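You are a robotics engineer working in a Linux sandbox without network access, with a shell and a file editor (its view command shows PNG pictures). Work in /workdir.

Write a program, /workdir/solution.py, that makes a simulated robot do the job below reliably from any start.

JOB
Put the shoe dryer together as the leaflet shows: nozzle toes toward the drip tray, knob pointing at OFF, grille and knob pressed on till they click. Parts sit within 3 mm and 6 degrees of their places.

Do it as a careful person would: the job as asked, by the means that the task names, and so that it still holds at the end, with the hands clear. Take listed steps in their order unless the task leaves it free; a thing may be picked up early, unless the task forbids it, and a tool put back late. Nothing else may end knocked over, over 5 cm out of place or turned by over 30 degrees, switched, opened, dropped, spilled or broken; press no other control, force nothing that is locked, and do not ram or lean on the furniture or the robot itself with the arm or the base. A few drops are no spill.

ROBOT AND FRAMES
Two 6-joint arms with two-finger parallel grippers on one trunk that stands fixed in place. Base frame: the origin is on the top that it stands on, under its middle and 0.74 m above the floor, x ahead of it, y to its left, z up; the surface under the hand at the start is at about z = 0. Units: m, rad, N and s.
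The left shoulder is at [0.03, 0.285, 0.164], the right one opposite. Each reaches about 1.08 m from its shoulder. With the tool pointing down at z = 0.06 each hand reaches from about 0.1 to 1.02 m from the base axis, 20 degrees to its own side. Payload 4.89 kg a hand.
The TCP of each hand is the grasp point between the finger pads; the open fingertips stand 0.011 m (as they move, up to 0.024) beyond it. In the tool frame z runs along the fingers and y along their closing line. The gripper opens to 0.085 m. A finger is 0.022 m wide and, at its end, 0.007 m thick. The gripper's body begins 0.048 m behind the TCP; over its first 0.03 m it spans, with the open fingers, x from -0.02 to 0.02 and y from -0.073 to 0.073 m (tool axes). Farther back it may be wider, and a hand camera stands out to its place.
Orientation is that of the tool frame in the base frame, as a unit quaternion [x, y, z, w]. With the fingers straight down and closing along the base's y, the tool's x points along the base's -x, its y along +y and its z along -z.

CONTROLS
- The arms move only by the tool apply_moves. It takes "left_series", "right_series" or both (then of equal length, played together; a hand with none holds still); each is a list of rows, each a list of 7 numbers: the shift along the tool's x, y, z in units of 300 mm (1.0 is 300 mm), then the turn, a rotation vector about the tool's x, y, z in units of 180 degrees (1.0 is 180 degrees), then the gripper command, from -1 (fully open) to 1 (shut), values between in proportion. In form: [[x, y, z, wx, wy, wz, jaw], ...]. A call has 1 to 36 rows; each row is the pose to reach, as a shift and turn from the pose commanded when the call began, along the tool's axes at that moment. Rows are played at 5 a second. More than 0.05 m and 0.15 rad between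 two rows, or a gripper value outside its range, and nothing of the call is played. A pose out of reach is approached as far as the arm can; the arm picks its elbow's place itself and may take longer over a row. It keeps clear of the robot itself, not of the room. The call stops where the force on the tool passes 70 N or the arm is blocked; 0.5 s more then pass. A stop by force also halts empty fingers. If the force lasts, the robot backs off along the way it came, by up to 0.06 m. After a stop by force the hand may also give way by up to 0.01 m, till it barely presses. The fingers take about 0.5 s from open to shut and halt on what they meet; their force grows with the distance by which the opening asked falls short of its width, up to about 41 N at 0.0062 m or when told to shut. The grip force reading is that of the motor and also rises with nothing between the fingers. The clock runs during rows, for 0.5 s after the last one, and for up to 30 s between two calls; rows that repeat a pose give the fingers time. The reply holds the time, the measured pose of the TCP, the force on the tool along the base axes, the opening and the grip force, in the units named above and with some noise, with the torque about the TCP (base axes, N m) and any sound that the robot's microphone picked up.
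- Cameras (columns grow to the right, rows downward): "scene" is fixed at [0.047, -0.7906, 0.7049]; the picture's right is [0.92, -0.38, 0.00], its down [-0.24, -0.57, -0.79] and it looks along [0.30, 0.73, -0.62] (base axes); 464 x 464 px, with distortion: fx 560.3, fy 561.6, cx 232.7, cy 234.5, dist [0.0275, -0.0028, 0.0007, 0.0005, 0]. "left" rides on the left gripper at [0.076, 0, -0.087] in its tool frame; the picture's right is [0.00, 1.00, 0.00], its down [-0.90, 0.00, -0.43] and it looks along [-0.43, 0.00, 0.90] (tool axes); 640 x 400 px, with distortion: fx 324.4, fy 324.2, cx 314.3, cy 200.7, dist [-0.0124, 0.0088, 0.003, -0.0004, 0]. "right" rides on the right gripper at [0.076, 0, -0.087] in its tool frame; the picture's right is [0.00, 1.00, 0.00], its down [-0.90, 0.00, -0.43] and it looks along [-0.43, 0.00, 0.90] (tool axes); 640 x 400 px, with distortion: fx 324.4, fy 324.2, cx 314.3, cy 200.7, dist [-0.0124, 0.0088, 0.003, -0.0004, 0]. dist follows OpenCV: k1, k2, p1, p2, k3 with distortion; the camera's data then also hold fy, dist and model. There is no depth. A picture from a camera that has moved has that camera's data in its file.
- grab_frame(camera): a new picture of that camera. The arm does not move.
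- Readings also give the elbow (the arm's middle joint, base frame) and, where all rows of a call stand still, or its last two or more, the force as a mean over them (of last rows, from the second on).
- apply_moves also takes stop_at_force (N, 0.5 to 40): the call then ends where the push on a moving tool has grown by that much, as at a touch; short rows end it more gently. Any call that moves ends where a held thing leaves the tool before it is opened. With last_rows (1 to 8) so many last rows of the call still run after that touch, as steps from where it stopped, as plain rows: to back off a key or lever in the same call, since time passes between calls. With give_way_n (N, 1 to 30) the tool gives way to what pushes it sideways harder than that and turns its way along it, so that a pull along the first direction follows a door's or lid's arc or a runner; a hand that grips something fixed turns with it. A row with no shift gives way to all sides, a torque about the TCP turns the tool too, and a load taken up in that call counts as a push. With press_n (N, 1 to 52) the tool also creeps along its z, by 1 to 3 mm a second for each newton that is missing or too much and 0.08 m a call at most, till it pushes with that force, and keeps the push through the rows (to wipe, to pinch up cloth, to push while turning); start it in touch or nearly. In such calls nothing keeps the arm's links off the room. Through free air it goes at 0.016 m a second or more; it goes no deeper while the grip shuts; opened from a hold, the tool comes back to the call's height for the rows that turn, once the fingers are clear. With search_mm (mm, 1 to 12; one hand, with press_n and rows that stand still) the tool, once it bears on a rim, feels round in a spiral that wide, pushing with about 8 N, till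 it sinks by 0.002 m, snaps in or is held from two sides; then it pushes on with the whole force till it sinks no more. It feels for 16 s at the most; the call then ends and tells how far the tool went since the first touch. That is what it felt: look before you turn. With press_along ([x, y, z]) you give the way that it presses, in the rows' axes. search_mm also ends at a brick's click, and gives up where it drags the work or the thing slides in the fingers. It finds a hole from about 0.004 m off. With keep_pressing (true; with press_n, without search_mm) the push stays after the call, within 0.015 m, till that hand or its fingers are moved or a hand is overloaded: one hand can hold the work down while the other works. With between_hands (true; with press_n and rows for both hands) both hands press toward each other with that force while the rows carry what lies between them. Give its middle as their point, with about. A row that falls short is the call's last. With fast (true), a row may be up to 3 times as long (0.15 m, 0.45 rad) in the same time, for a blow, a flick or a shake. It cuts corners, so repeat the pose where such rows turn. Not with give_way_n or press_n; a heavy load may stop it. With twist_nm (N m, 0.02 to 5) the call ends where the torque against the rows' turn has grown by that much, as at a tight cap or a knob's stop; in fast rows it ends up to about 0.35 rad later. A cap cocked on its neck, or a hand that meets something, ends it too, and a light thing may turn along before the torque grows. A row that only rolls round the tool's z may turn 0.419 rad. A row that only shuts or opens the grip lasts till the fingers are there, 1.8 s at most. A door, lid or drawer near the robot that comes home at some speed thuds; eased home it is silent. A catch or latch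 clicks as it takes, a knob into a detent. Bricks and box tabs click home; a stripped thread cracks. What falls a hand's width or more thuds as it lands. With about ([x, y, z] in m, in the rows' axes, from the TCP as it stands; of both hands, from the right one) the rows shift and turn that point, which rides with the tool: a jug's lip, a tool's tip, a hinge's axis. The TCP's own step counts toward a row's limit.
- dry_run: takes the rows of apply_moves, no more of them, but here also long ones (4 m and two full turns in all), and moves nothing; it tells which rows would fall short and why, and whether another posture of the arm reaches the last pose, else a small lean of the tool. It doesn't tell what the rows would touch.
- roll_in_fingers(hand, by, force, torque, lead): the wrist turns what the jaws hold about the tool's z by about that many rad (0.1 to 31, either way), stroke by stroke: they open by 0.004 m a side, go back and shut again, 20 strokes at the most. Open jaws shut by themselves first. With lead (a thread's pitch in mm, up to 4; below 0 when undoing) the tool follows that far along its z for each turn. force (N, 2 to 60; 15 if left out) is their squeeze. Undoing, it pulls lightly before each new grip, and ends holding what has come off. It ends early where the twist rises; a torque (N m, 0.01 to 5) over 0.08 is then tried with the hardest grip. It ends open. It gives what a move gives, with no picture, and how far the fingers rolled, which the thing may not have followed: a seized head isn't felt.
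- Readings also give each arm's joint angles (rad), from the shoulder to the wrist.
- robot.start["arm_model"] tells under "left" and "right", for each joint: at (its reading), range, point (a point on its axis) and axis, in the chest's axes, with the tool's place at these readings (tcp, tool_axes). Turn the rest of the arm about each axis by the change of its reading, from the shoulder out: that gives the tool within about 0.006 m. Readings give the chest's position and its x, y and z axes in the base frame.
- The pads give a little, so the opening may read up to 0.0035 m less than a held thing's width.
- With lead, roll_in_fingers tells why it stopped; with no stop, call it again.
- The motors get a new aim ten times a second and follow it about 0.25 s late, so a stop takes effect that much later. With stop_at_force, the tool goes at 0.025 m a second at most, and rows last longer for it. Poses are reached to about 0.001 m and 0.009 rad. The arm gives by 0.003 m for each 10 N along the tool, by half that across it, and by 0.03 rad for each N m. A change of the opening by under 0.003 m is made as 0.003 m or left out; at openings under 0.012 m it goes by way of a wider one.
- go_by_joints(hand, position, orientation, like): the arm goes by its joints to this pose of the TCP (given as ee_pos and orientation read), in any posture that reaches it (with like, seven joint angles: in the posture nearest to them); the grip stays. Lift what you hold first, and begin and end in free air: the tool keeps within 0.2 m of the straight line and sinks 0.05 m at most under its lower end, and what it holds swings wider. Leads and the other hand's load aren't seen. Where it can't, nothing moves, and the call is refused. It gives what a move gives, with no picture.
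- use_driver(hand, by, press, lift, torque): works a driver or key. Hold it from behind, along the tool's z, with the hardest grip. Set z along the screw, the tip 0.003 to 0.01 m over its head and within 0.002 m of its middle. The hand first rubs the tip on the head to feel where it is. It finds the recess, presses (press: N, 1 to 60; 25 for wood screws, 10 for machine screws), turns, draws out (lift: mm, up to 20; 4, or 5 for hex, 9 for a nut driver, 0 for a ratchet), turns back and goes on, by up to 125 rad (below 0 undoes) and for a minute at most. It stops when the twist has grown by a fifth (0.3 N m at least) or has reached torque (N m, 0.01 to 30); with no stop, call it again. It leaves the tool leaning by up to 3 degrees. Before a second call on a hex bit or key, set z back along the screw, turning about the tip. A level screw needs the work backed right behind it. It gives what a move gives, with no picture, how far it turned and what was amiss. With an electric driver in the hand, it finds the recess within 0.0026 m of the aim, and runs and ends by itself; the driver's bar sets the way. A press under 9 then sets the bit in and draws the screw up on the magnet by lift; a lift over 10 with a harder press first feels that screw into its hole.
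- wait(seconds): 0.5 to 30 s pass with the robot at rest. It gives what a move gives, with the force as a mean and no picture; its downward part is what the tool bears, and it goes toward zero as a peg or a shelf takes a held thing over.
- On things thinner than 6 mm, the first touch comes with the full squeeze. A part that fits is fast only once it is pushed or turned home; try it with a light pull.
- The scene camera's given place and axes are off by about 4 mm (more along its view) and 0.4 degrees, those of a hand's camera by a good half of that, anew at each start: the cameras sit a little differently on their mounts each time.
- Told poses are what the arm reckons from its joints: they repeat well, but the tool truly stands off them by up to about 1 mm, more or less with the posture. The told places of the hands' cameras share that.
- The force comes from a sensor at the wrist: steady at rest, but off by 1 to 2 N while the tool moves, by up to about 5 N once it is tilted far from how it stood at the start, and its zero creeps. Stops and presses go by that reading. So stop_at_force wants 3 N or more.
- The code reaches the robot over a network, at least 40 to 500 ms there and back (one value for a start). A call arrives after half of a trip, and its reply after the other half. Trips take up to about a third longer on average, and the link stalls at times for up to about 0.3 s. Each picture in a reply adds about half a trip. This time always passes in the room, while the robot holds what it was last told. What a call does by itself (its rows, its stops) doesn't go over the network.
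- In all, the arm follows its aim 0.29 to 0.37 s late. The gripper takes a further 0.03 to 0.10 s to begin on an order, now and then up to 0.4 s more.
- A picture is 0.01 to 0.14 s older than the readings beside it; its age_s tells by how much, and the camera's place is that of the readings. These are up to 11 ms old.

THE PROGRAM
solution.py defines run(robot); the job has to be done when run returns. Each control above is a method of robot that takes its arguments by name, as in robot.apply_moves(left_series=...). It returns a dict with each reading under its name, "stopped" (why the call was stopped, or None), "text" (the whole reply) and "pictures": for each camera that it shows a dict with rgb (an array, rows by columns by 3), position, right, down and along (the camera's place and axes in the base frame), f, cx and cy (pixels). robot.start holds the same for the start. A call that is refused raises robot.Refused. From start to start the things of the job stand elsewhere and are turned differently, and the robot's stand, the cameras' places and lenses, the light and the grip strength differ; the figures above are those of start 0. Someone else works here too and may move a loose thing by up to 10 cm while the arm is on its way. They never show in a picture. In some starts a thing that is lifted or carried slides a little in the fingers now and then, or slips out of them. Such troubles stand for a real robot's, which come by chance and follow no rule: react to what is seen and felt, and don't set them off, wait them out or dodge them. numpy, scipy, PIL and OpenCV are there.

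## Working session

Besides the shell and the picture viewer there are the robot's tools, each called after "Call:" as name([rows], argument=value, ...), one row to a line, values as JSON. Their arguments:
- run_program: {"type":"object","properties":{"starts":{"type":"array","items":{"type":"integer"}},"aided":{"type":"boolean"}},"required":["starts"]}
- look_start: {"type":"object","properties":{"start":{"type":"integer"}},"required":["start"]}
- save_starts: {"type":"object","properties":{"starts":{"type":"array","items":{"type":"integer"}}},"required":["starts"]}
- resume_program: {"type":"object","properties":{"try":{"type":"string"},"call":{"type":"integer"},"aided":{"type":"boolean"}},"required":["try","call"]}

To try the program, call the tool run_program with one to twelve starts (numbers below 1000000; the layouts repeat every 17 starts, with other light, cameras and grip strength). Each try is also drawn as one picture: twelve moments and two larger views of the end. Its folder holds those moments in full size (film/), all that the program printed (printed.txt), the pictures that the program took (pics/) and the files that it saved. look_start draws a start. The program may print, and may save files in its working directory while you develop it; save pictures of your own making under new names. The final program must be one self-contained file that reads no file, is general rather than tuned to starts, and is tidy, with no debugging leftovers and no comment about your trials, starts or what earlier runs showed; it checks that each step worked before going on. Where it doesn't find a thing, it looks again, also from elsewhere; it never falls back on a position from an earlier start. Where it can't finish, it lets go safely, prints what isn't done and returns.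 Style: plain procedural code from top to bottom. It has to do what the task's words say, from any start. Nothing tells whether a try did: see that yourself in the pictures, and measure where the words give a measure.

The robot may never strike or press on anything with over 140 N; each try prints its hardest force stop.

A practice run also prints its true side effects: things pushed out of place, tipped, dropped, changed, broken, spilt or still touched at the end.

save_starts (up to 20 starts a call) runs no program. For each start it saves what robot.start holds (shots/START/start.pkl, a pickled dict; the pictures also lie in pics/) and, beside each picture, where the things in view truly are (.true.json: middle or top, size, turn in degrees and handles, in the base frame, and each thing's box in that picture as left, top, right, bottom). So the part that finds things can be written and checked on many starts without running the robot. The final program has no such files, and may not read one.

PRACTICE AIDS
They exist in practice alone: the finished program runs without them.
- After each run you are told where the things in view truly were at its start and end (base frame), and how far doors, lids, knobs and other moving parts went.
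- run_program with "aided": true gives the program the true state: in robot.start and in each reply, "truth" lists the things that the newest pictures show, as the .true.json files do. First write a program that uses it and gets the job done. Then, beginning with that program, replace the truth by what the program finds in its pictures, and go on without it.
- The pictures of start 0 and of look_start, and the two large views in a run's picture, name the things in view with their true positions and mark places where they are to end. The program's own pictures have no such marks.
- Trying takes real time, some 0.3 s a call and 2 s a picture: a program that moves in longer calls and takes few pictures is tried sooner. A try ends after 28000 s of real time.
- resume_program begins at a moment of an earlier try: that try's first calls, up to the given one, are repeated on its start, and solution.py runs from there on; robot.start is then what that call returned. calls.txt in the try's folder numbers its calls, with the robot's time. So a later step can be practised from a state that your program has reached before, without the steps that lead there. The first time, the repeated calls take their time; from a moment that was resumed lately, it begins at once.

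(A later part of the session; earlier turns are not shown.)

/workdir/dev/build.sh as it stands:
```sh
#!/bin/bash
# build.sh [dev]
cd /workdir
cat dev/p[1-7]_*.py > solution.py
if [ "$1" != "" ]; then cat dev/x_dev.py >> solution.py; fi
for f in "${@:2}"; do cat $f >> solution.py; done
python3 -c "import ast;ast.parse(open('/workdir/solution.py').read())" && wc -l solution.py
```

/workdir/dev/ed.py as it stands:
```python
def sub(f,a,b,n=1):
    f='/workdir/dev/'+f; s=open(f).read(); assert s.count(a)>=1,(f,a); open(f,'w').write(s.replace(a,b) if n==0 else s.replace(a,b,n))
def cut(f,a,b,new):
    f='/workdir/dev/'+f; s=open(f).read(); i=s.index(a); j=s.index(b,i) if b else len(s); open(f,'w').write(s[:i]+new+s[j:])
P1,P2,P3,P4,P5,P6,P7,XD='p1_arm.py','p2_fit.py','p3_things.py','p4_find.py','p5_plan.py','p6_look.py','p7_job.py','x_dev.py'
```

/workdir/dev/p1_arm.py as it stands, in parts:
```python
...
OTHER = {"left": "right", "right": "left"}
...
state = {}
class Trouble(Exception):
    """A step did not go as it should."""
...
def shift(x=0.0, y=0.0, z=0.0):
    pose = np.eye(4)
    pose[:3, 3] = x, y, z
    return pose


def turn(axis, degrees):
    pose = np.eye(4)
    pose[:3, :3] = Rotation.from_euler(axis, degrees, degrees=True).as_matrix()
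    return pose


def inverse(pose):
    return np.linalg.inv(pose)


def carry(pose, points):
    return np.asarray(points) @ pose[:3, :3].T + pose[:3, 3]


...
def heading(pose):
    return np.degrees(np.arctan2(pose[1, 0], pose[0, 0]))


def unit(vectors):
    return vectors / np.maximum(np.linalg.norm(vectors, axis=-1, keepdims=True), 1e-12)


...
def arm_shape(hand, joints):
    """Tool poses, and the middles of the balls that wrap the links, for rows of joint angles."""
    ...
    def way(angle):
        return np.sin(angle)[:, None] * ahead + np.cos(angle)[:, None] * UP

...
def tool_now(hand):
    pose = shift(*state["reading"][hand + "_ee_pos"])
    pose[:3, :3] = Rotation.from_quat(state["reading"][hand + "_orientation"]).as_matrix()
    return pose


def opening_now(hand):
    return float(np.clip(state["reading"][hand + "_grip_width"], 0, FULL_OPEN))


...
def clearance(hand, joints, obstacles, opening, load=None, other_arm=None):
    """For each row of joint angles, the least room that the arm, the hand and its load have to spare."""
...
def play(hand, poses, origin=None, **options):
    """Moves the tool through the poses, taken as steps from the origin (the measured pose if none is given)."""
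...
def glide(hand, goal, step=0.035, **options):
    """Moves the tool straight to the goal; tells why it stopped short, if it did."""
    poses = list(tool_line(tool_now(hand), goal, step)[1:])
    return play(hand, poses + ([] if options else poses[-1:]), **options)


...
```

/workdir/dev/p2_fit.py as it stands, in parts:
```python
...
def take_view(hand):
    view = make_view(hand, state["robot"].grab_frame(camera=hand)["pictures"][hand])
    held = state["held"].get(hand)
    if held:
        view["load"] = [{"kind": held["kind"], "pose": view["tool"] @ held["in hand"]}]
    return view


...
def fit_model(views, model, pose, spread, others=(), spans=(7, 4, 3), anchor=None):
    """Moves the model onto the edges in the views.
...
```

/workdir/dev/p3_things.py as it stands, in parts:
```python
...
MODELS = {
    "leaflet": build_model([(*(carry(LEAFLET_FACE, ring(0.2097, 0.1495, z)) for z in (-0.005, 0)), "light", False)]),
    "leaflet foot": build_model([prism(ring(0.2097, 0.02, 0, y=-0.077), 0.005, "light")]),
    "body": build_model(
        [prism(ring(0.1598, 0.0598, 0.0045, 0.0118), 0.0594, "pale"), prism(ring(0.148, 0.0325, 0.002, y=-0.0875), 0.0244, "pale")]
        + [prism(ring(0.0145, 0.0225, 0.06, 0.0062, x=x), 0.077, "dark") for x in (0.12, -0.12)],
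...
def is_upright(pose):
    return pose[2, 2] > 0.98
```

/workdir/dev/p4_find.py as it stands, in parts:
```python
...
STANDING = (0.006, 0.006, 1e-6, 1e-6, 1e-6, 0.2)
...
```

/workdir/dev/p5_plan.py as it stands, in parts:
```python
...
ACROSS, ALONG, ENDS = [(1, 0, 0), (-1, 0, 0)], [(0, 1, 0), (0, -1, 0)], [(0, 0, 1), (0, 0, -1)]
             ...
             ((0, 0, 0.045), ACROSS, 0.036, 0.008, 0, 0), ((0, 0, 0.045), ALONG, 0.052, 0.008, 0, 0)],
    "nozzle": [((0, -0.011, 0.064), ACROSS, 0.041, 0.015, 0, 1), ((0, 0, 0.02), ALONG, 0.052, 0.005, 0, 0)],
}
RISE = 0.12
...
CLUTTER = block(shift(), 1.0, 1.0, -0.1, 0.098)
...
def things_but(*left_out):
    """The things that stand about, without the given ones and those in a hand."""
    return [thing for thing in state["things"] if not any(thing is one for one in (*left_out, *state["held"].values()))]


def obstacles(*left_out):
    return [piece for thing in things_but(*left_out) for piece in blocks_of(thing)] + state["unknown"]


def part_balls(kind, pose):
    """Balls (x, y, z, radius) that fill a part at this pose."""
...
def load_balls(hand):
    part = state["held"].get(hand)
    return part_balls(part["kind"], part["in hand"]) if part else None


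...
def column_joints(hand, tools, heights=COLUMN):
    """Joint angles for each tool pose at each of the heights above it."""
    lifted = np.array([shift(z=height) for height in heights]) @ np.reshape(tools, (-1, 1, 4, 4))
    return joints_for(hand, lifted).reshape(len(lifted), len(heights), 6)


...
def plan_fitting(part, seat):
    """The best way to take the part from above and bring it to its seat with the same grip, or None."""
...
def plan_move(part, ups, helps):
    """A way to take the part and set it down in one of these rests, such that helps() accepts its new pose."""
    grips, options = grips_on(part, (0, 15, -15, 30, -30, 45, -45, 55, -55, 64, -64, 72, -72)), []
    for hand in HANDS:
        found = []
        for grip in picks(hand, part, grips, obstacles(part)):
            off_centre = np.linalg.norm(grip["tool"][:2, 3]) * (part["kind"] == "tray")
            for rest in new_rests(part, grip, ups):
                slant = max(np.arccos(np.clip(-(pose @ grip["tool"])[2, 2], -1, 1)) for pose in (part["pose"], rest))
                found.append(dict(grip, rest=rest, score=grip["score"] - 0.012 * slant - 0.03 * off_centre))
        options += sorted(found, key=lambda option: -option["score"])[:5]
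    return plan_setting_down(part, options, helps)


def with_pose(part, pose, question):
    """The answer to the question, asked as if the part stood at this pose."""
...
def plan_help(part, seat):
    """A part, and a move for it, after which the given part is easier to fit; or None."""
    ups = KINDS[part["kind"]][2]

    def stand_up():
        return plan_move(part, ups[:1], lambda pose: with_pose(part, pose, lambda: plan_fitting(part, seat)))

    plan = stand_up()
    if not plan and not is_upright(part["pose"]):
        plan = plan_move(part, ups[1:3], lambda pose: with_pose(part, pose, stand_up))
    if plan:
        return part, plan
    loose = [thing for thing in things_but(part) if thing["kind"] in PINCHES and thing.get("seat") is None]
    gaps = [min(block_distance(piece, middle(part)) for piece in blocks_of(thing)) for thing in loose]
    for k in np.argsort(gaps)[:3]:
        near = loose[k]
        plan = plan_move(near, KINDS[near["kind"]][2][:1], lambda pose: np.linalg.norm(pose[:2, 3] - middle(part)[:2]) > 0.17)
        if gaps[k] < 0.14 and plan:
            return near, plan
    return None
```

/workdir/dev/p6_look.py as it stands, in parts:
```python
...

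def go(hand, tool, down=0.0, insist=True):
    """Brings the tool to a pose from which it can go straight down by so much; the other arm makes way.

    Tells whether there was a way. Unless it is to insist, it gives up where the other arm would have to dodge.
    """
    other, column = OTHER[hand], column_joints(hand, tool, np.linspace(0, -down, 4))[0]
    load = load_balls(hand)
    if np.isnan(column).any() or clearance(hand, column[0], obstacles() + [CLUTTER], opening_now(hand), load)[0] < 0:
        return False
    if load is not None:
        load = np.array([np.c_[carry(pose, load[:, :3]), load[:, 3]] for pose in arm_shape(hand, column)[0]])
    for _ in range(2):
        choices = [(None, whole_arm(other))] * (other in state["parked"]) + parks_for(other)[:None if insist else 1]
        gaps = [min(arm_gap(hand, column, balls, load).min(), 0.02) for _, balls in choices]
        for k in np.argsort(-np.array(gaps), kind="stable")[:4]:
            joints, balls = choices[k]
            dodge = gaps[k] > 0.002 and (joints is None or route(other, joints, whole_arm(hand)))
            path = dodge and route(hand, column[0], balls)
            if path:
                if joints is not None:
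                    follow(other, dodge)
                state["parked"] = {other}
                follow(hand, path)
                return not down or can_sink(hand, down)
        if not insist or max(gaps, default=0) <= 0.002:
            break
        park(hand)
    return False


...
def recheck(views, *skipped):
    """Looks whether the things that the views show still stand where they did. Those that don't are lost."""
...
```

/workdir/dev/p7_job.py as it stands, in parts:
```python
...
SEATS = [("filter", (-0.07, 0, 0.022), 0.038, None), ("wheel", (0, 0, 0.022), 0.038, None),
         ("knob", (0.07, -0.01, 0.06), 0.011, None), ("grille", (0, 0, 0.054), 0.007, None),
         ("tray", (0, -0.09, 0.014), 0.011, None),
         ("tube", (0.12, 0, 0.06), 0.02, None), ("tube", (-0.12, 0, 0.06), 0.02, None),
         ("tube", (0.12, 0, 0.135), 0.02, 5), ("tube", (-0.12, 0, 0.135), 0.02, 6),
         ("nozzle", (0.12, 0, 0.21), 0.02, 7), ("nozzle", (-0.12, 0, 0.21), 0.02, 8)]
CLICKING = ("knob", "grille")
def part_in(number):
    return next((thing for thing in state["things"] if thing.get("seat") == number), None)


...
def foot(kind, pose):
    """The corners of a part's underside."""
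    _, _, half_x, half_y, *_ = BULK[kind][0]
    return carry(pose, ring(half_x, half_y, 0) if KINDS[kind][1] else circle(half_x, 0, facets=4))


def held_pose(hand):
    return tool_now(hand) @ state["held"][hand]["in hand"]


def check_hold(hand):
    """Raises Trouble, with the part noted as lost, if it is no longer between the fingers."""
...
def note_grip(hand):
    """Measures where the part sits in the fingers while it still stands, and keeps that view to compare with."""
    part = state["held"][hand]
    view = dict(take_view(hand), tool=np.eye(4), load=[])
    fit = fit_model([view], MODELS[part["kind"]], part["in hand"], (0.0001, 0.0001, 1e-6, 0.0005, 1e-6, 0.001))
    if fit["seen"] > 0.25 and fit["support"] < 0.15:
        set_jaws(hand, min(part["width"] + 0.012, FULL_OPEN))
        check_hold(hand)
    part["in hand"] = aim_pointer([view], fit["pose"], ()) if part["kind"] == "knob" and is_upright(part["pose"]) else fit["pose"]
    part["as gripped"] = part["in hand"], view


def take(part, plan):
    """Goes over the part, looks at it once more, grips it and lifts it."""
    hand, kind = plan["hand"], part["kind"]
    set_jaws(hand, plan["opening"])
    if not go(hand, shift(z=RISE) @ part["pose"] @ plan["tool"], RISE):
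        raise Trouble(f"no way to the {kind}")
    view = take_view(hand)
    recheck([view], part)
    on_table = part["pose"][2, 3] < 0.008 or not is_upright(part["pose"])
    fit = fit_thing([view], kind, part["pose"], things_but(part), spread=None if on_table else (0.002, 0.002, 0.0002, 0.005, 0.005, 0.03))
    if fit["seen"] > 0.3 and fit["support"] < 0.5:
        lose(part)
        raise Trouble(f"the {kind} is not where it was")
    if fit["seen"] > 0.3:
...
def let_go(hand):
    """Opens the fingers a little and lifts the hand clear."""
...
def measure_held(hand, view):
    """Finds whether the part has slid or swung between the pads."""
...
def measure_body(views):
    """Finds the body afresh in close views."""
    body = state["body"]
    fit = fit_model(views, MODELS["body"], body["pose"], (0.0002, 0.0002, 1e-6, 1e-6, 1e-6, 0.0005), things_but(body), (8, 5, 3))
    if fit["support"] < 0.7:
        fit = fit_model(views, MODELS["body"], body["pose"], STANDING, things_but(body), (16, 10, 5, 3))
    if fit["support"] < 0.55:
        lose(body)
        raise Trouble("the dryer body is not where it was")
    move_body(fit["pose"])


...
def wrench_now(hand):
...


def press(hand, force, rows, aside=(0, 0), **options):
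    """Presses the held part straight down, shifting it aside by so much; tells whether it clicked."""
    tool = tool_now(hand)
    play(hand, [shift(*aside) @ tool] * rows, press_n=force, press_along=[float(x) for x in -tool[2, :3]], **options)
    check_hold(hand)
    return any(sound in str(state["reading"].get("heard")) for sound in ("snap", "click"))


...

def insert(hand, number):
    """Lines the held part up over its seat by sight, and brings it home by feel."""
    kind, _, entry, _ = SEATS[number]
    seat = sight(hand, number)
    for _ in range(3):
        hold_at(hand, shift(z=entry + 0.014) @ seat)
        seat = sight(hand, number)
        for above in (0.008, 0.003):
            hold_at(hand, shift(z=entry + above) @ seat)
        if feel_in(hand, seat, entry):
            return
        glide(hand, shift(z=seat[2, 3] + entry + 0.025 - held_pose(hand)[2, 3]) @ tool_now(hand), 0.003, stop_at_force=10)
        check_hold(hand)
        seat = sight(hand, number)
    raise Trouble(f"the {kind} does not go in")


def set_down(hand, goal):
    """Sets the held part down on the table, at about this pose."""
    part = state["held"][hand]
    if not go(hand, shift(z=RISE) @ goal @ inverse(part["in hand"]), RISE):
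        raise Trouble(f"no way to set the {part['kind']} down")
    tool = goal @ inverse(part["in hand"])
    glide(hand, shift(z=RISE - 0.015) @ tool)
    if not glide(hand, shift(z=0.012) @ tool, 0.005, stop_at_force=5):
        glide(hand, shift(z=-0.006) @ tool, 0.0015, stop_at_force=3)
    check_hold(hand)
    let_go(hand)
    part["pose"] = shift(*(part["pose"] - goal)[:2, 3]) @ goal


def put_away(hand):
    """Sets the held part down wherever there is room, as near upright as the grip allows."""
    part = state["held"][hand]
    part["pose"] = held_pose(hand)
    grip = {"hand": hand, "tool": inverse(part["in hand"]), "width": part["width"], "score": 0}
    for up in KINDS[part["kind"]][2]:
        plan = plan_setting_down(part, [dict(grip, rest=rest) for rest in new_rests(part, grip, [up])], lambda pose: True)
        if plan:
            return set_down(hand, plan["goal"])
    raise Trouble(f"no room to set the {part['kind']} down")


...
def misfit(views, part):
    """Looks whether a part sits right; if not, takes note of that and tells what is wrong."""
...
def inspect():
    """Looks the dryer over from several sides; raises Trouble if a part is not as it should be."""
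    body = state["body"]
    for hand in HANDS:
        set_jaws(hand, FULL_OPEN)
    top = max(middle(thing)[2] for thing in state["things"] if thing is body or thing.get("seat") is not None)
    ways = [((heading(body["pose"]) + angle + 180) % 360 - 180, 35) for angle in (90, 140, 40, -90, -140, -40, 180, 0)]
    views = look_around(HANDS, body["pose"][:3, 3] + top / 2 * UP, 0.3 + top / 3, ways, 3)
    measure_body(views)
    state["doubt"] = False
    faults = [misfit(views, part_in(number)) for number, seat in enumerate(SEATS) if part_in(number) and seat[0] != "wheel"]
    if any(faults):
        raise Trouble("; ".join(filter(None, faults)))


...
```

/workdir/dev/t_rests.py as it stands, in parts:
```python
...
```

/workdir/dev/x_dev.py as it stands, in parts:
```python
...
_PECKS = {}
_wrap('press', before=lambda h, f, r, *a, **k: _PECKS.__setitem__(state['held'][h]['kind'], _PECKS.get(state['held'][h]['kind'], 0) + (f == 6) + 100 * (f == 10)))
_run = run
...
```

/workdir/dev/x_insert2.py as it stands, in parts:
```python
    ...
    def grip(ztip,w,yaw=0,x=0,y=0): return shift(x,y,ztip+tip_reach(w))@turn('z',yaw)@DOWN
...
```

```bash
cd /workdir; cat > dev/e.py <<'E'
exec(open('/workdir/dev/ed.py').read())
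# A: the load that is about to be lifted counts when the other arm makes way
cut(P6,'def go(hand','    for _ in range(2):','''def go(hand, tool, down=0.0, insist=True, fetching=None):
    """Brings the tool to a pose from which it can go straight down by so much; the other arm makes way.

    Tells whether there was a way. Unless it is to insist, it gives up where the other arm would have to dodge.
    fetching holds the balls, in the tool frame, of a part that the hand is to lift from down there.
    """
    other, column = OTHER[hand], column_joints(hand, tool, np.linspace(0, -down, 4))[0]
    load = load_balls(hand)
    if np.isnan(column).any() or clearance(hand, column[0], obstacles() + [CLUTTER], opening_now(hand), load)[0] < 0:
        return False
    load = fetching if load is None else load
    if load is not None:
        load = np.array([np.c_[carry(pose, load[:, :3]), load[:, 3]] for pose in arm_shape(hand, column)[0]])
''')
sub(P7,'''part["pose"] @ plan["tool"], RISE):
        raise Trouble(f"no way to the {kind}")''','''part["pose"] @ plan["tool"], RISE, fetching=part_balls(kind, inverse(plan["tool"]))):
        raise Trouble(f"no way to the {kind}")''')
# F
cut(P7,'''    if fit["seen"] > 0.25 and fit["support"] < 0.15:''','''    part["in hand"] = aim_pointer''','''    loose = fit_model([view], MODELS[part["kind"]], part["in hand"], (0.003, 0.0001, 1e-6, 1e-6, 1e-6, 0.001), (), (24, 12, 5, 3))
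    if loose["support"] > fit["support"] + 0.3 and abs(loose["pose"][0, 3] - fit["pose"][0, 3]) > 0.003:
        fit = loose
''')
# C
cut(P7,'''    if fit["support"] < 0.7:
        fit = fit_model(views, MODELS["body"]''','''    if fit["support"] < 0.55:''','''    loose = fit_model(views, MODELS["body"], body["pose"], STANDING, things_but(body), (16, 10, 5, 3))
    if loose["support"] > fit["support"] + (0.14 if fit["support"] > 0.7 else 0.02):
        fit = loose
''')
# G
sub(P5,'''"nozzle": [((0, -0.011, 0.064), ACROSS, 0.041, 0.015, 0, 1), ((0, 0, 0.02), ALONG, 0.052, 0.005, 0, 0)],''',
'''"nozzle": [((0, -0.011, 0.064), ACROSS[:1], 0.041, 0.015, 0, 1), ((0, -0.011, 0.064), ACROSS[1:], 0.041, 0.015, 0, 0.1),
               ((0, 0, 0.02), ALONG, 0.052, 0.005, 0, 0)],''')
# B
cut(P7,'def press(hand','def insert(hand','''def press(hand, force, rows, **options):
    """Presses the held part straight down; tells whether it clicked."""
    tool = tool_now(hand)
    play(hand, [tool] * rows, press_n=force, press_along=[float(x) for x in -tool[2, :3]], **options)
    check_hold(hand)
    return any(sound in str(state["reading"].get("heard")) for sound in ("snap", "click"))


def way_off_rim(hand, seat, load):
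    """A small level shift that takes the held part off the rim that it bears on with this load.

    A chamfer shows the way by its push. The tray's rim is flat, but the torque tells which end or side bears on it.
    """
    if state["held"][hand]["kind"] != "tray":
        return 0.0008 * unit(load[:2]) * (np.linalg.norm(load[:2]) > 1.0)
    touch = tool_now(hand)[:3, 3] + np.array([-load[4], load[3], 0]) / load[2]
    touch = carry(inverse(held_pose(hand)), touch)[:2]
    return held_pose(hand)[:2, :2] @ (np.sign(touch) * [-0.0012, -0.0007] * (np.abs(touch) > [0.06, 0.008]))


def feel_in(hand, seat, entry):
    """Lowers the held part into its seat, peck by peck if it meets the rim, and pushes it home; tells whether it is."""
    kind = state["held"][hand]["kind"]
    hanging, load, slack = wrench_now(hand), np.zeros(6), 0.0035 if kind in CLICKING else 0.0025

    def heights():
        return foot(kind, held_pose(hand))[:, 2] - seat[2, 3]

    for last_resort in [False] * 4 + [True, False]:
        if load[2] > 2 and heights().min() < entry - 0.005 and kind != "tray":
            clicked = press(hand, 12, 4)
        elif load[2] > 2 and last_resort:
            clicked = press(hand, 10, 4, search_mm=4)
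        else:
            if load[2] > 2:
                aside, tool = way_off_rim(hand, seat, load), tool_now(hand)
                if not aside.any():
                    continue
                play(hand, [shift(z=0.004) @ tool] + [shift(*aside, 0.004) @ tool] * 2)
            glide(hand, shift(z=-max(heights().mean() + 0.002, 0.002)) @ tool_now(hand), 0.002, stop_at_force=3.5)
            clicked = press(hand, 6, 4)
        load = wrench_now(hand) - hanging
        if kind == "tray":
            measure_held(hand, take_view(hand))
        if clicked or heights().mean() < slack and np.ptp(heights()) < 0.006:
            if kind in CLICKING:
                return clicked or press(hand, 26, 10) or press(hand, 36, 8)
            press(hand, 8 if kind == "tray" else 15, 5)
            if heights().mean() < -0.016 or (wrench_now(hand) - hanging)[2] < 3:
                state["doubt"] = True
                raise Trouble(f"nothing bears the {kind} in its place")
            return True
    return False


''')
sub(P7,"way_off_rim(hand, seat, load)","way_off_rim(hand, load)",0)
# E
cut(P7,'''    if not glide(hand, shift(z=0.012) @ tool, 0.005''','def put_away','''    if not glide(hand, shift(z=0.012) @ tool, 0.005, stop_at_force=5):
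        glide(hand, shift(z=-0.022) @ tool, 0.0015, stop_at_force=3)
    check_hold(hand)
    let_go(hand)
    if goal[2, 2] > 0.85:
        goal = shift(*goal[:2, 3]) @ turn("z", heading(goal))
    part["pose"] = shift(*(part["pose"] - goal)[:2, 3]) @ goal
    recheck([take_view(hand)])
    if state["lost"]:
        raise Trouble(f"the {part['kind']} has not stayed as it was set down")


''')
# D
sub(P7,'''    faults = [misfit(views, part_in(number)) for number, seat in enumerate(SEATS) if part_in(number) and seat[0] != "wheel"]
''','''    buried = [seat[3] for number, seat in enumerate(SEATS) if part_in(number)]
    faults = [misfit(views, part_in(number)) for number, seat in enumerate(SEATS)
              if part_in(number) and number not in buried and seat[0] != "wheel"]
''')
# H
sub(P5,'''        plan = plan_move(part, ups[1:3], lambda pose: with_pose(part, pose, stand_up))
''','''        plan = plan_move(part, ups[1:3], lambda pose: with_pose(part, pose, stand_up))
    for lean in np.radians([10, 20, 30]) if part["pose"][2, 2] < -0.2 else ():
        plan = plan or plan_move(part, [(*unit(part["pose"][2, :2]) * np.sin(lean), np.cos(lean))], lambda pose: True)
''')
E
python3 dev/e.py; export OMP_NUM_THREADS=1 OPENBLAS_NUM_THREADS=1; python3 dev/t_rests.py nozzle "(0,-.695,-.72)"
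```

```text
018_start45 ['-', 'r64/62>[0.0, -0.2, 1.0] 0s', 'r64/62>[0.0, -0.2, 1.0] 0s', '-', '-', 'r45/71>[0.0, -0.3, 0.9] 0s', '-', '-']
018_start36 ['-', '-', '-', 'l64/62>[0.0, -0.2, 1.0] 0s', '-', '-', 'l-45/71>[0.0, -0.3, 0.9] 0s', '-']
018_start43 ['-', '-', '-', '-', 'r64/62>[0.0, -0.2, 1.0] 0s', 'r64/62>[0.0, -0.2, 1.0] 0s', '-', '-']
```

```bash
cd /workdir; cat > dev/e.py <<'E'
exec(open('/workdir/dev/ed.py').read())
cut(P5,'''    def stand_up():''','''    if plan:
        return part, plan''','''    def stand_up():
        plan = plan_move(part, ups[:1], lambda pose: with_pose(part, pose, lambda: plan_fitting(part, seat)))
        for lean in np.radians([10, 20]) if -0.9 < part["pose"][2, 2] < -0.2 else ():
            plan = plan or plan_move(part, [(*unit(part["pose"][2, :2]) * np.sin(lean), np.cos(lean))], lambda pose: True)
        return plan

    plan = stand_up()
    if not plan and not is_upright(part["pose"]):
        plan = plan_move(part, ups[1:], lambda pose: with_pose(part, pose, stand_up))
''')
E
python3 dev/e.py; export OMP_NUM_THREADS=1 OPENBLAS_NUM_THREADS=1; (for u in "(0,-.695,-.72)" "(1,0,.03)" "(0,.952,.306)"; do echo nozzle $u; python3 dev/t_rests.py nozzle "$u"; done > /tmp/o1 &  for u in "(1,0,0)" "(0,1,0)" "(0,0,-1)"; do echo tube $u; python3 dev/t_rests.py tube "$u"; done > /tmp/o2; wait); cat /tmp/o1 /tmp/o2 | sed "s/'//g; s/\.0//g; s/, /,/g"
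```

```text
nozzle (0,-.695,-.72)
018_start45 [-,r64/62>[0,-0.2,1] 0s,r64/62>[0,-0.2,1] 0s,-,-,r45/71>[0,-0.3,0.9] 0s,-,r0/0>[0,-0.7,-0.7] 1s]
018_start36 [l0/0>[0,-0.7,-0.7] 1s,-,l15/15>[0,-0.7,-0.7] 1s,l64/62>[0,-0.2,1] 0s,l0/nan>[0,-0.7,-0.7] 0s,l0/0>[0,-0.7,-0.7] 1s,l-45/71>[0,-0.3,0.9] 0s,l0/0>[0,-0.7,-0.7] 1s]
018_start43 [r0/nan>[0,-0.7,-0.7] 1s,r0/nan>[0,-0.7,-0.7] 1s,-,l0/0>[0,-0.7,-0.7] 0s,r64/62>[0,-0.2,1] 0s,r64/62>[0,-0.2,1] 0s,-,r15/15>[0,-0.7,-0.7] 0s]
nozzle (1,0,3)
018_start45 [r-30/58>[0,0,1] 0s,-,l0/nan>[1,0,0] 1s,l0/0>[1,0,0] 1s,l-30/58>[0,0,1] 0s,-,r0/0>[1,0,0] 1s,l-30/58>[0,0,1] 0s]
018_start36 [l-30/58>[0,0,1] 0s,l0/0>[1,0,0] 1s,r-30/58>[0,0,1] 0s,l0/0>[1,0,0] 0s,l0/0>[1,0,0] 0s,r-15/15>[1,0,0] 1s,l0/0>[1,0,0] 1s,l0/0>[1,0,0] 1s]
018_start43 [-,l0/nan>[1,0,0] 1s,l30/30>[1,0,0] 1s,r0/0>[1,0,0] 0s,-,l0/0>[1,0,0] 1s,l-30/58>[0,0,1] 0s,l-30/58>[0,0,1] 0s]
nozzle (0,.952,.306)
018_start45 [-,r0/72>[0,0,1] 0s,r64/8>[0,0,1] 0s,r0/72>[0,0,1] 0s,l-30/42>[0,0,1] 0s,l15/57>[0,0,1] 0s,-,-]
018_start36 [l30/42>[0,0,1] 0s,r-30/42>[0,0,1] 0s,l0/72>[0,0,1] 0s,r15/57>[0,0,1] 0s,l-30/42>[0,0,1] 0s,r-15/57>[0,0,1] 0s,r0/72>[0,0,1] 0s,r55/17>[0,0,1] 0s]
018_start43 [r-15/57>[0,0,1] 0s,r-30/42>[0,0,1] 0s,l-30/42>[0,0,1] 0s,r0/72>[0,0,1] 0s,l-30/42>[0,0,1] 0s,l-15/57>[0,0,1] 0s,l0/72>[0,0,1] 0s,r55/17>[0,0,1] 0s]
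tube (1,0,0)
018_start45 [r15/15>[1,0,0] 0s,r30/60>[0,0,1] 0s,r-45/45>[0,0,1] 0s,l30/60>[0,0,1] 0s,-,r30/60>[0,0,1] 0s,l-15/75>[0,0,1] 0s,r-15/15>[1,0,0] 0s]
018_start36 [l-15/75>[0,0,1] 0s,l30/60>[0,0,1] 0s,l30/60>[0,0,1] 0s,r-30/60>[0,0,1] 0s,l0/0>[1,0,0] 1s,l30/60>[0,0,1] 0s,l-45/45>[0,0,1] 0s,l0/0>[1,0,0] 1s]
018_start43 [-,other 1s,r0/0>[1,0,0] 1s,l30/30>[1,0,0] 1s,l0/0>[1,0,0] 1s,r0/0>[1,0,0] 1s,l30/60>[0,0,1] 0s,l30/30>[1,0,0] 1s]
tube (0,1,0)
018_start45 [r-15/75>[0,0,1] 0s,r-30/60>[0,0,1] 0s,r64/26>[0,0,1] 0s,-,r45/45>[0,0,1] 0s,l0/0>[0,1,0] 1s,l64/26>[0,0,1] 0s,l-15/15>[0,1,0] 0s]
018_start36 [l-30/60>[0,0,1] 0s,r-30/60>[0,0,1] 0s,l0/0>[0,1,0] 1s,r-15/75>[0,0,1] 0s,l-45/45>[0,0,1] 0s,r-30/60>[0,0,1] 0s,r-15/75>[0,0,1] 0s,r-45/45>[0,0,1] 0s]
018_start43 [r55/35>[0,0,1] 0s,other 0s,l45/45>[0,0,1] 0s,l-15/75>[0,0,1] 0s,l30/60>[0,0,1] 0s,r0/0>[0,1,0] 1s,-,l-30/60>[0,0,1] 0s]
tube (0,0,-1)
018_start45 [other 8s,other 7s,other 7s,-,-,-,-,other 8s]
018_start36 [other 6s,-,-,-,-,-,l45/45>[0,1,0] 7s,-]
018_start43 [-,other 7s,-,other 6s,-,other 6s,l45/45>[0,-1,0] 3s,-]/workdir/dev/t_rests.py:12: RuntimeWarning: invalid value encountered in arccos
  out.append('-' if not r else ('other' if r[0] is not part else f"{r[1]['hand'][0]}{r[1]['tilt']}/{np.degrees(np.arccos(-(r[1]['goal']@r[1]['tool'])[2,2])):.0f}>{np.round(r[1]['goal'][2,:3],1).tolist()}")+f' {time.time()-t0:.0f}s')
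/workdir/dev/t_rests.py:12: RuntimeWarning: invalid value encountered in arccos
  out.append('-' if not r else ('other' if r[0] is not part else f"{r[1]['hand'][0]}{r[1]['tilt']}/{np.degrees(np.arccos(-(r[1]['goal']@r[1]['tool'])[2,2])):.0f}>{np.round(r[1]['goal'][2,:3],1).tolist()}")+f' {time.time()-t0:.0f}s')
```

```bash
cd /workdir; cat > dev/e.py <<'E'
exec(open('/workdir/dev/ed.py').read())
sub(P5,'score=grip["score"] - 0.012 * slant - 0.03 * off_centre','score=grip["score"] - 0.012 * slant ** 3 - 0.03 * off_centre')
sub(XD,"(f == 6) + 100 * (f == 10)","(f == 6) + 10 * (f == 12) + 100 * (f == 10)")
E
python3 dev/e.py; export OMP_NUM_THREADS=1 OPENBLAS_NUM_THREADS=1; cat dev/run_find.sh; timeout 550 bash dev/run_find.sh 2>&1 | tail -32 | cut -c1-220
```

```text
export OMP_NUM_THREADS=1 OPENBLAS_NUM_THREADS=1
(python3 dev/t_find.py 007_start0 007_start9 007_start13 008_start1 008_start2 008_start3 008_start4 008_start5 > /tmp/a.txt &  python3 dev/t_find.py 008_start6 008_start7 008_start8 008_start10 008_start11 008_start12 008_start16 > /tmp/b.txt; wait); cat /tmp/a.txt /tmp/b.txt
start0 bo 0.76 | le 0.82 3.8/-0.0 | cal 0.99 | cal 1.00 | [0.538 0.69  0.631] | tr 0.89 | no 0.94 | no 0.98 | wh 0.98 | fi 0.80 | gr 0.80 | tu 0.86 | tu 0.84 | tu 0.81 | tu 0.80 | (extra 0.38) | kn 0.96 [ 5.1  0.6  1.  3
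start9 bo 0.58 3.0/0.3 | le 0.68 | cal 0.99 | cal 0.99 | [0.638 0.688 0.531] | tr 0.91 | no 0.94 | no 0.95 | wh 0.97 | fi 0.89 | gr 0.89 | (extra 0.34) | tu 0.89 | tu 0.99 | tu 0.87 | tu 0.85 | (extra 0.39) | kn 0.98 [ 4
start13 bo 0.75 2.7/-0.0 | le 0.61 | cal 0.99 | cal 0.99 | [0.638 0.69  0.531] | tr 0.83 2.2/0.1 | no 0.96 | no 0.99 | wh 0.98 | fi 0.72 | gr 0.92 | (extra 0.30) | tu 0.95 | tu 0.90 | tu 0.92 | tu 0.82 | (extra 0.33) | k
start1 bo 0.73 | le 0.74 | cal 0.99 | cal 0.99 | [0.64  0.69  0.531] | tr 0.88 2.6/0.3 | no 0.98 | no 0.92 | wh 0.99 | fi 0.81 | gr 0.91 | (extra 0.33) | tu 0.90 | tu 0.94 | tu 0.94 | tu 0.86 | (extra 0.47) | kn 0.97 [ 3
start2 bo 0.59 2.9/-0.1 | le 0.92 2.6/0.0 | cal 0.99 | cal 0.99 | [0.538 0.69  0.629] | tr 0.94 | no 0.98 | no 0.97 | wh 0.98 | fi 0.87 | (extra 0.46) | gr 0.94 | (extra 0.34) | tu 0.92 | tu 0.86 | tu 0.85 | tu 0.83 | (e
start3 bo 0.68 2.4/-0.2 | le 1.00 4.1/0.2 !!! | cal 0.99 | cal 1.00 | [0.538 0.69  0.631] | tr 0.92 | no 0.98 | no 0.91 | wh 0.95 | fi 0.86 | gr 0.85 | (extra 0.36) | tu 0.89 | tu 0.88 | tu 0.84 | tu 0.84 | (extra 0.39) 
start4 bo 0.63 2.3/0.6 | le 0.81 | cal 0.99 | cal 0.99 | [0.54  0.69  0.629] | tr 0.85 | no 0.89 | no 0.92 | wh 0.96 | fi 0.81 | gr 0.89 | tu 0.94 | tu 0.89 | tu 0.85 | tu 0.84 | (extra 0.43) | kn 1.00 [ 4.3  0.6  0.8 29
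start5 bo 0.62 | le 0.65 5.1/0.1 !!! | cal 0.99 | cal 0.99 | [0.638 0.69  0.529] | tr 0.90 2.1/-0.4 | no 0.96 | no 0.98 | wh 0.96 | fi 0.78 | (extra 0.46) | gr 0.90 | tu 0.88 | tu 0.86 | tu 0.86 | tu 0.85 | (extra 0.36) 
start6 bo 0.78 2.5/-0.2 | le 1.00 | cal 1.00 | cal 0.99 | [0.538 0.69  0.631] | tr 0.81 | no 0.91 | no 0.98 | wh 0.96 | fi 0.80 | gr 0.82 | (extra 0.32) | tu 0.93 | tu 0.86 | tu 0.82 | tu 0.81 | (extra 0.35) | kn 0.95 [ 
start7 bo 0.67 3.4/0.0 | le 0.76 4.6/0.1 !!! | cal 0.99 | cal 0.99 | [0.538 0.69  0.631] | tr 0.86 | no 0.99 | no 0.94 | wh 0.93 | fi 0.77 | gr 0.85 | (extra 0.36) | tu 0.85 | tu 0.85 | tu 0.77 | tu 0.70 | (extra 0.38) |
start8 bo 0.75 4.2/0.4 !!! | le 0.73 4.2/0.3 !!! | cal 0.99 | cal 0.99 | [0.59  0.69  0.581] | tr 0.87 3.9/0.5 | no 0.86 | no 0.86 | wh 0.95 | fi 0.74 | gr 0.87 | (extra 0.30) | tu 0.93 | tu 0.91 | tu 0.87 | tu 0.79 | (e
start10 bo 0.63 3.4/-0.5 | le 0.56 3.8/0.4 | cal 0.99 | cal 0.99 | [0.538 0.69  0.631] | tr 0.91 2.1/0.1 | no 0.95 | no 0.98 | wh 0.97 | fi 0.86 | gr 0.80 | (extra 0.32) | tu 0.95 | tu 0.88 | tu 0.87 | tu 0.79 | (extra 0
start11 bo 0.72 | le 0.96 2.6/-0.3 | cal 0.93 | cal 0.98 | [0.538 0.69  0.629] | tr 0.85 | no 0.97 | no 0.87 | wh 0.96 | fi 0.67 | (extra 0.42) | gr 0.79 | tu 0.88 | tu 0.86 | tu 0.83 | tu 0.81 | (extra 0.49) | kn 0.98 [
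start12 bo 0.58 2.7/0.4 | le 0.55 4.1/0.3 !!! | cal 0.99 | cal 0.98 | [0.69  0.688 0.481] | tr 0.94 | no 0.96 | no 0.94 | wh 0.97 | fi 0.89 0.4/4.8 LY !!! | (extra 0.43) | gr 0.91 | (extra 0.30) | tu 0.93 | tu 0.95 | tu 
start16 bo 0.74 2.1/-0.3 | le 0.96 2.6/-0.1 | cal 0.99 | cal 0.97 | [0.638 0.74  0.531] | tr 0.91 | no 0.96 | no 0.91 | wh 0.96 | fi 0.78 | gr 0.93 | (extra 0.37) | tu 0.96 | tu 0.96 | tu 0.98 | tu 0.88 | (extra 0.45) | 
```

```bash
cd /workdir; bash dev/build.sh dev; python3 -c "import solution" ; rm -f log.txt
```

```text
2046 solution.py
```

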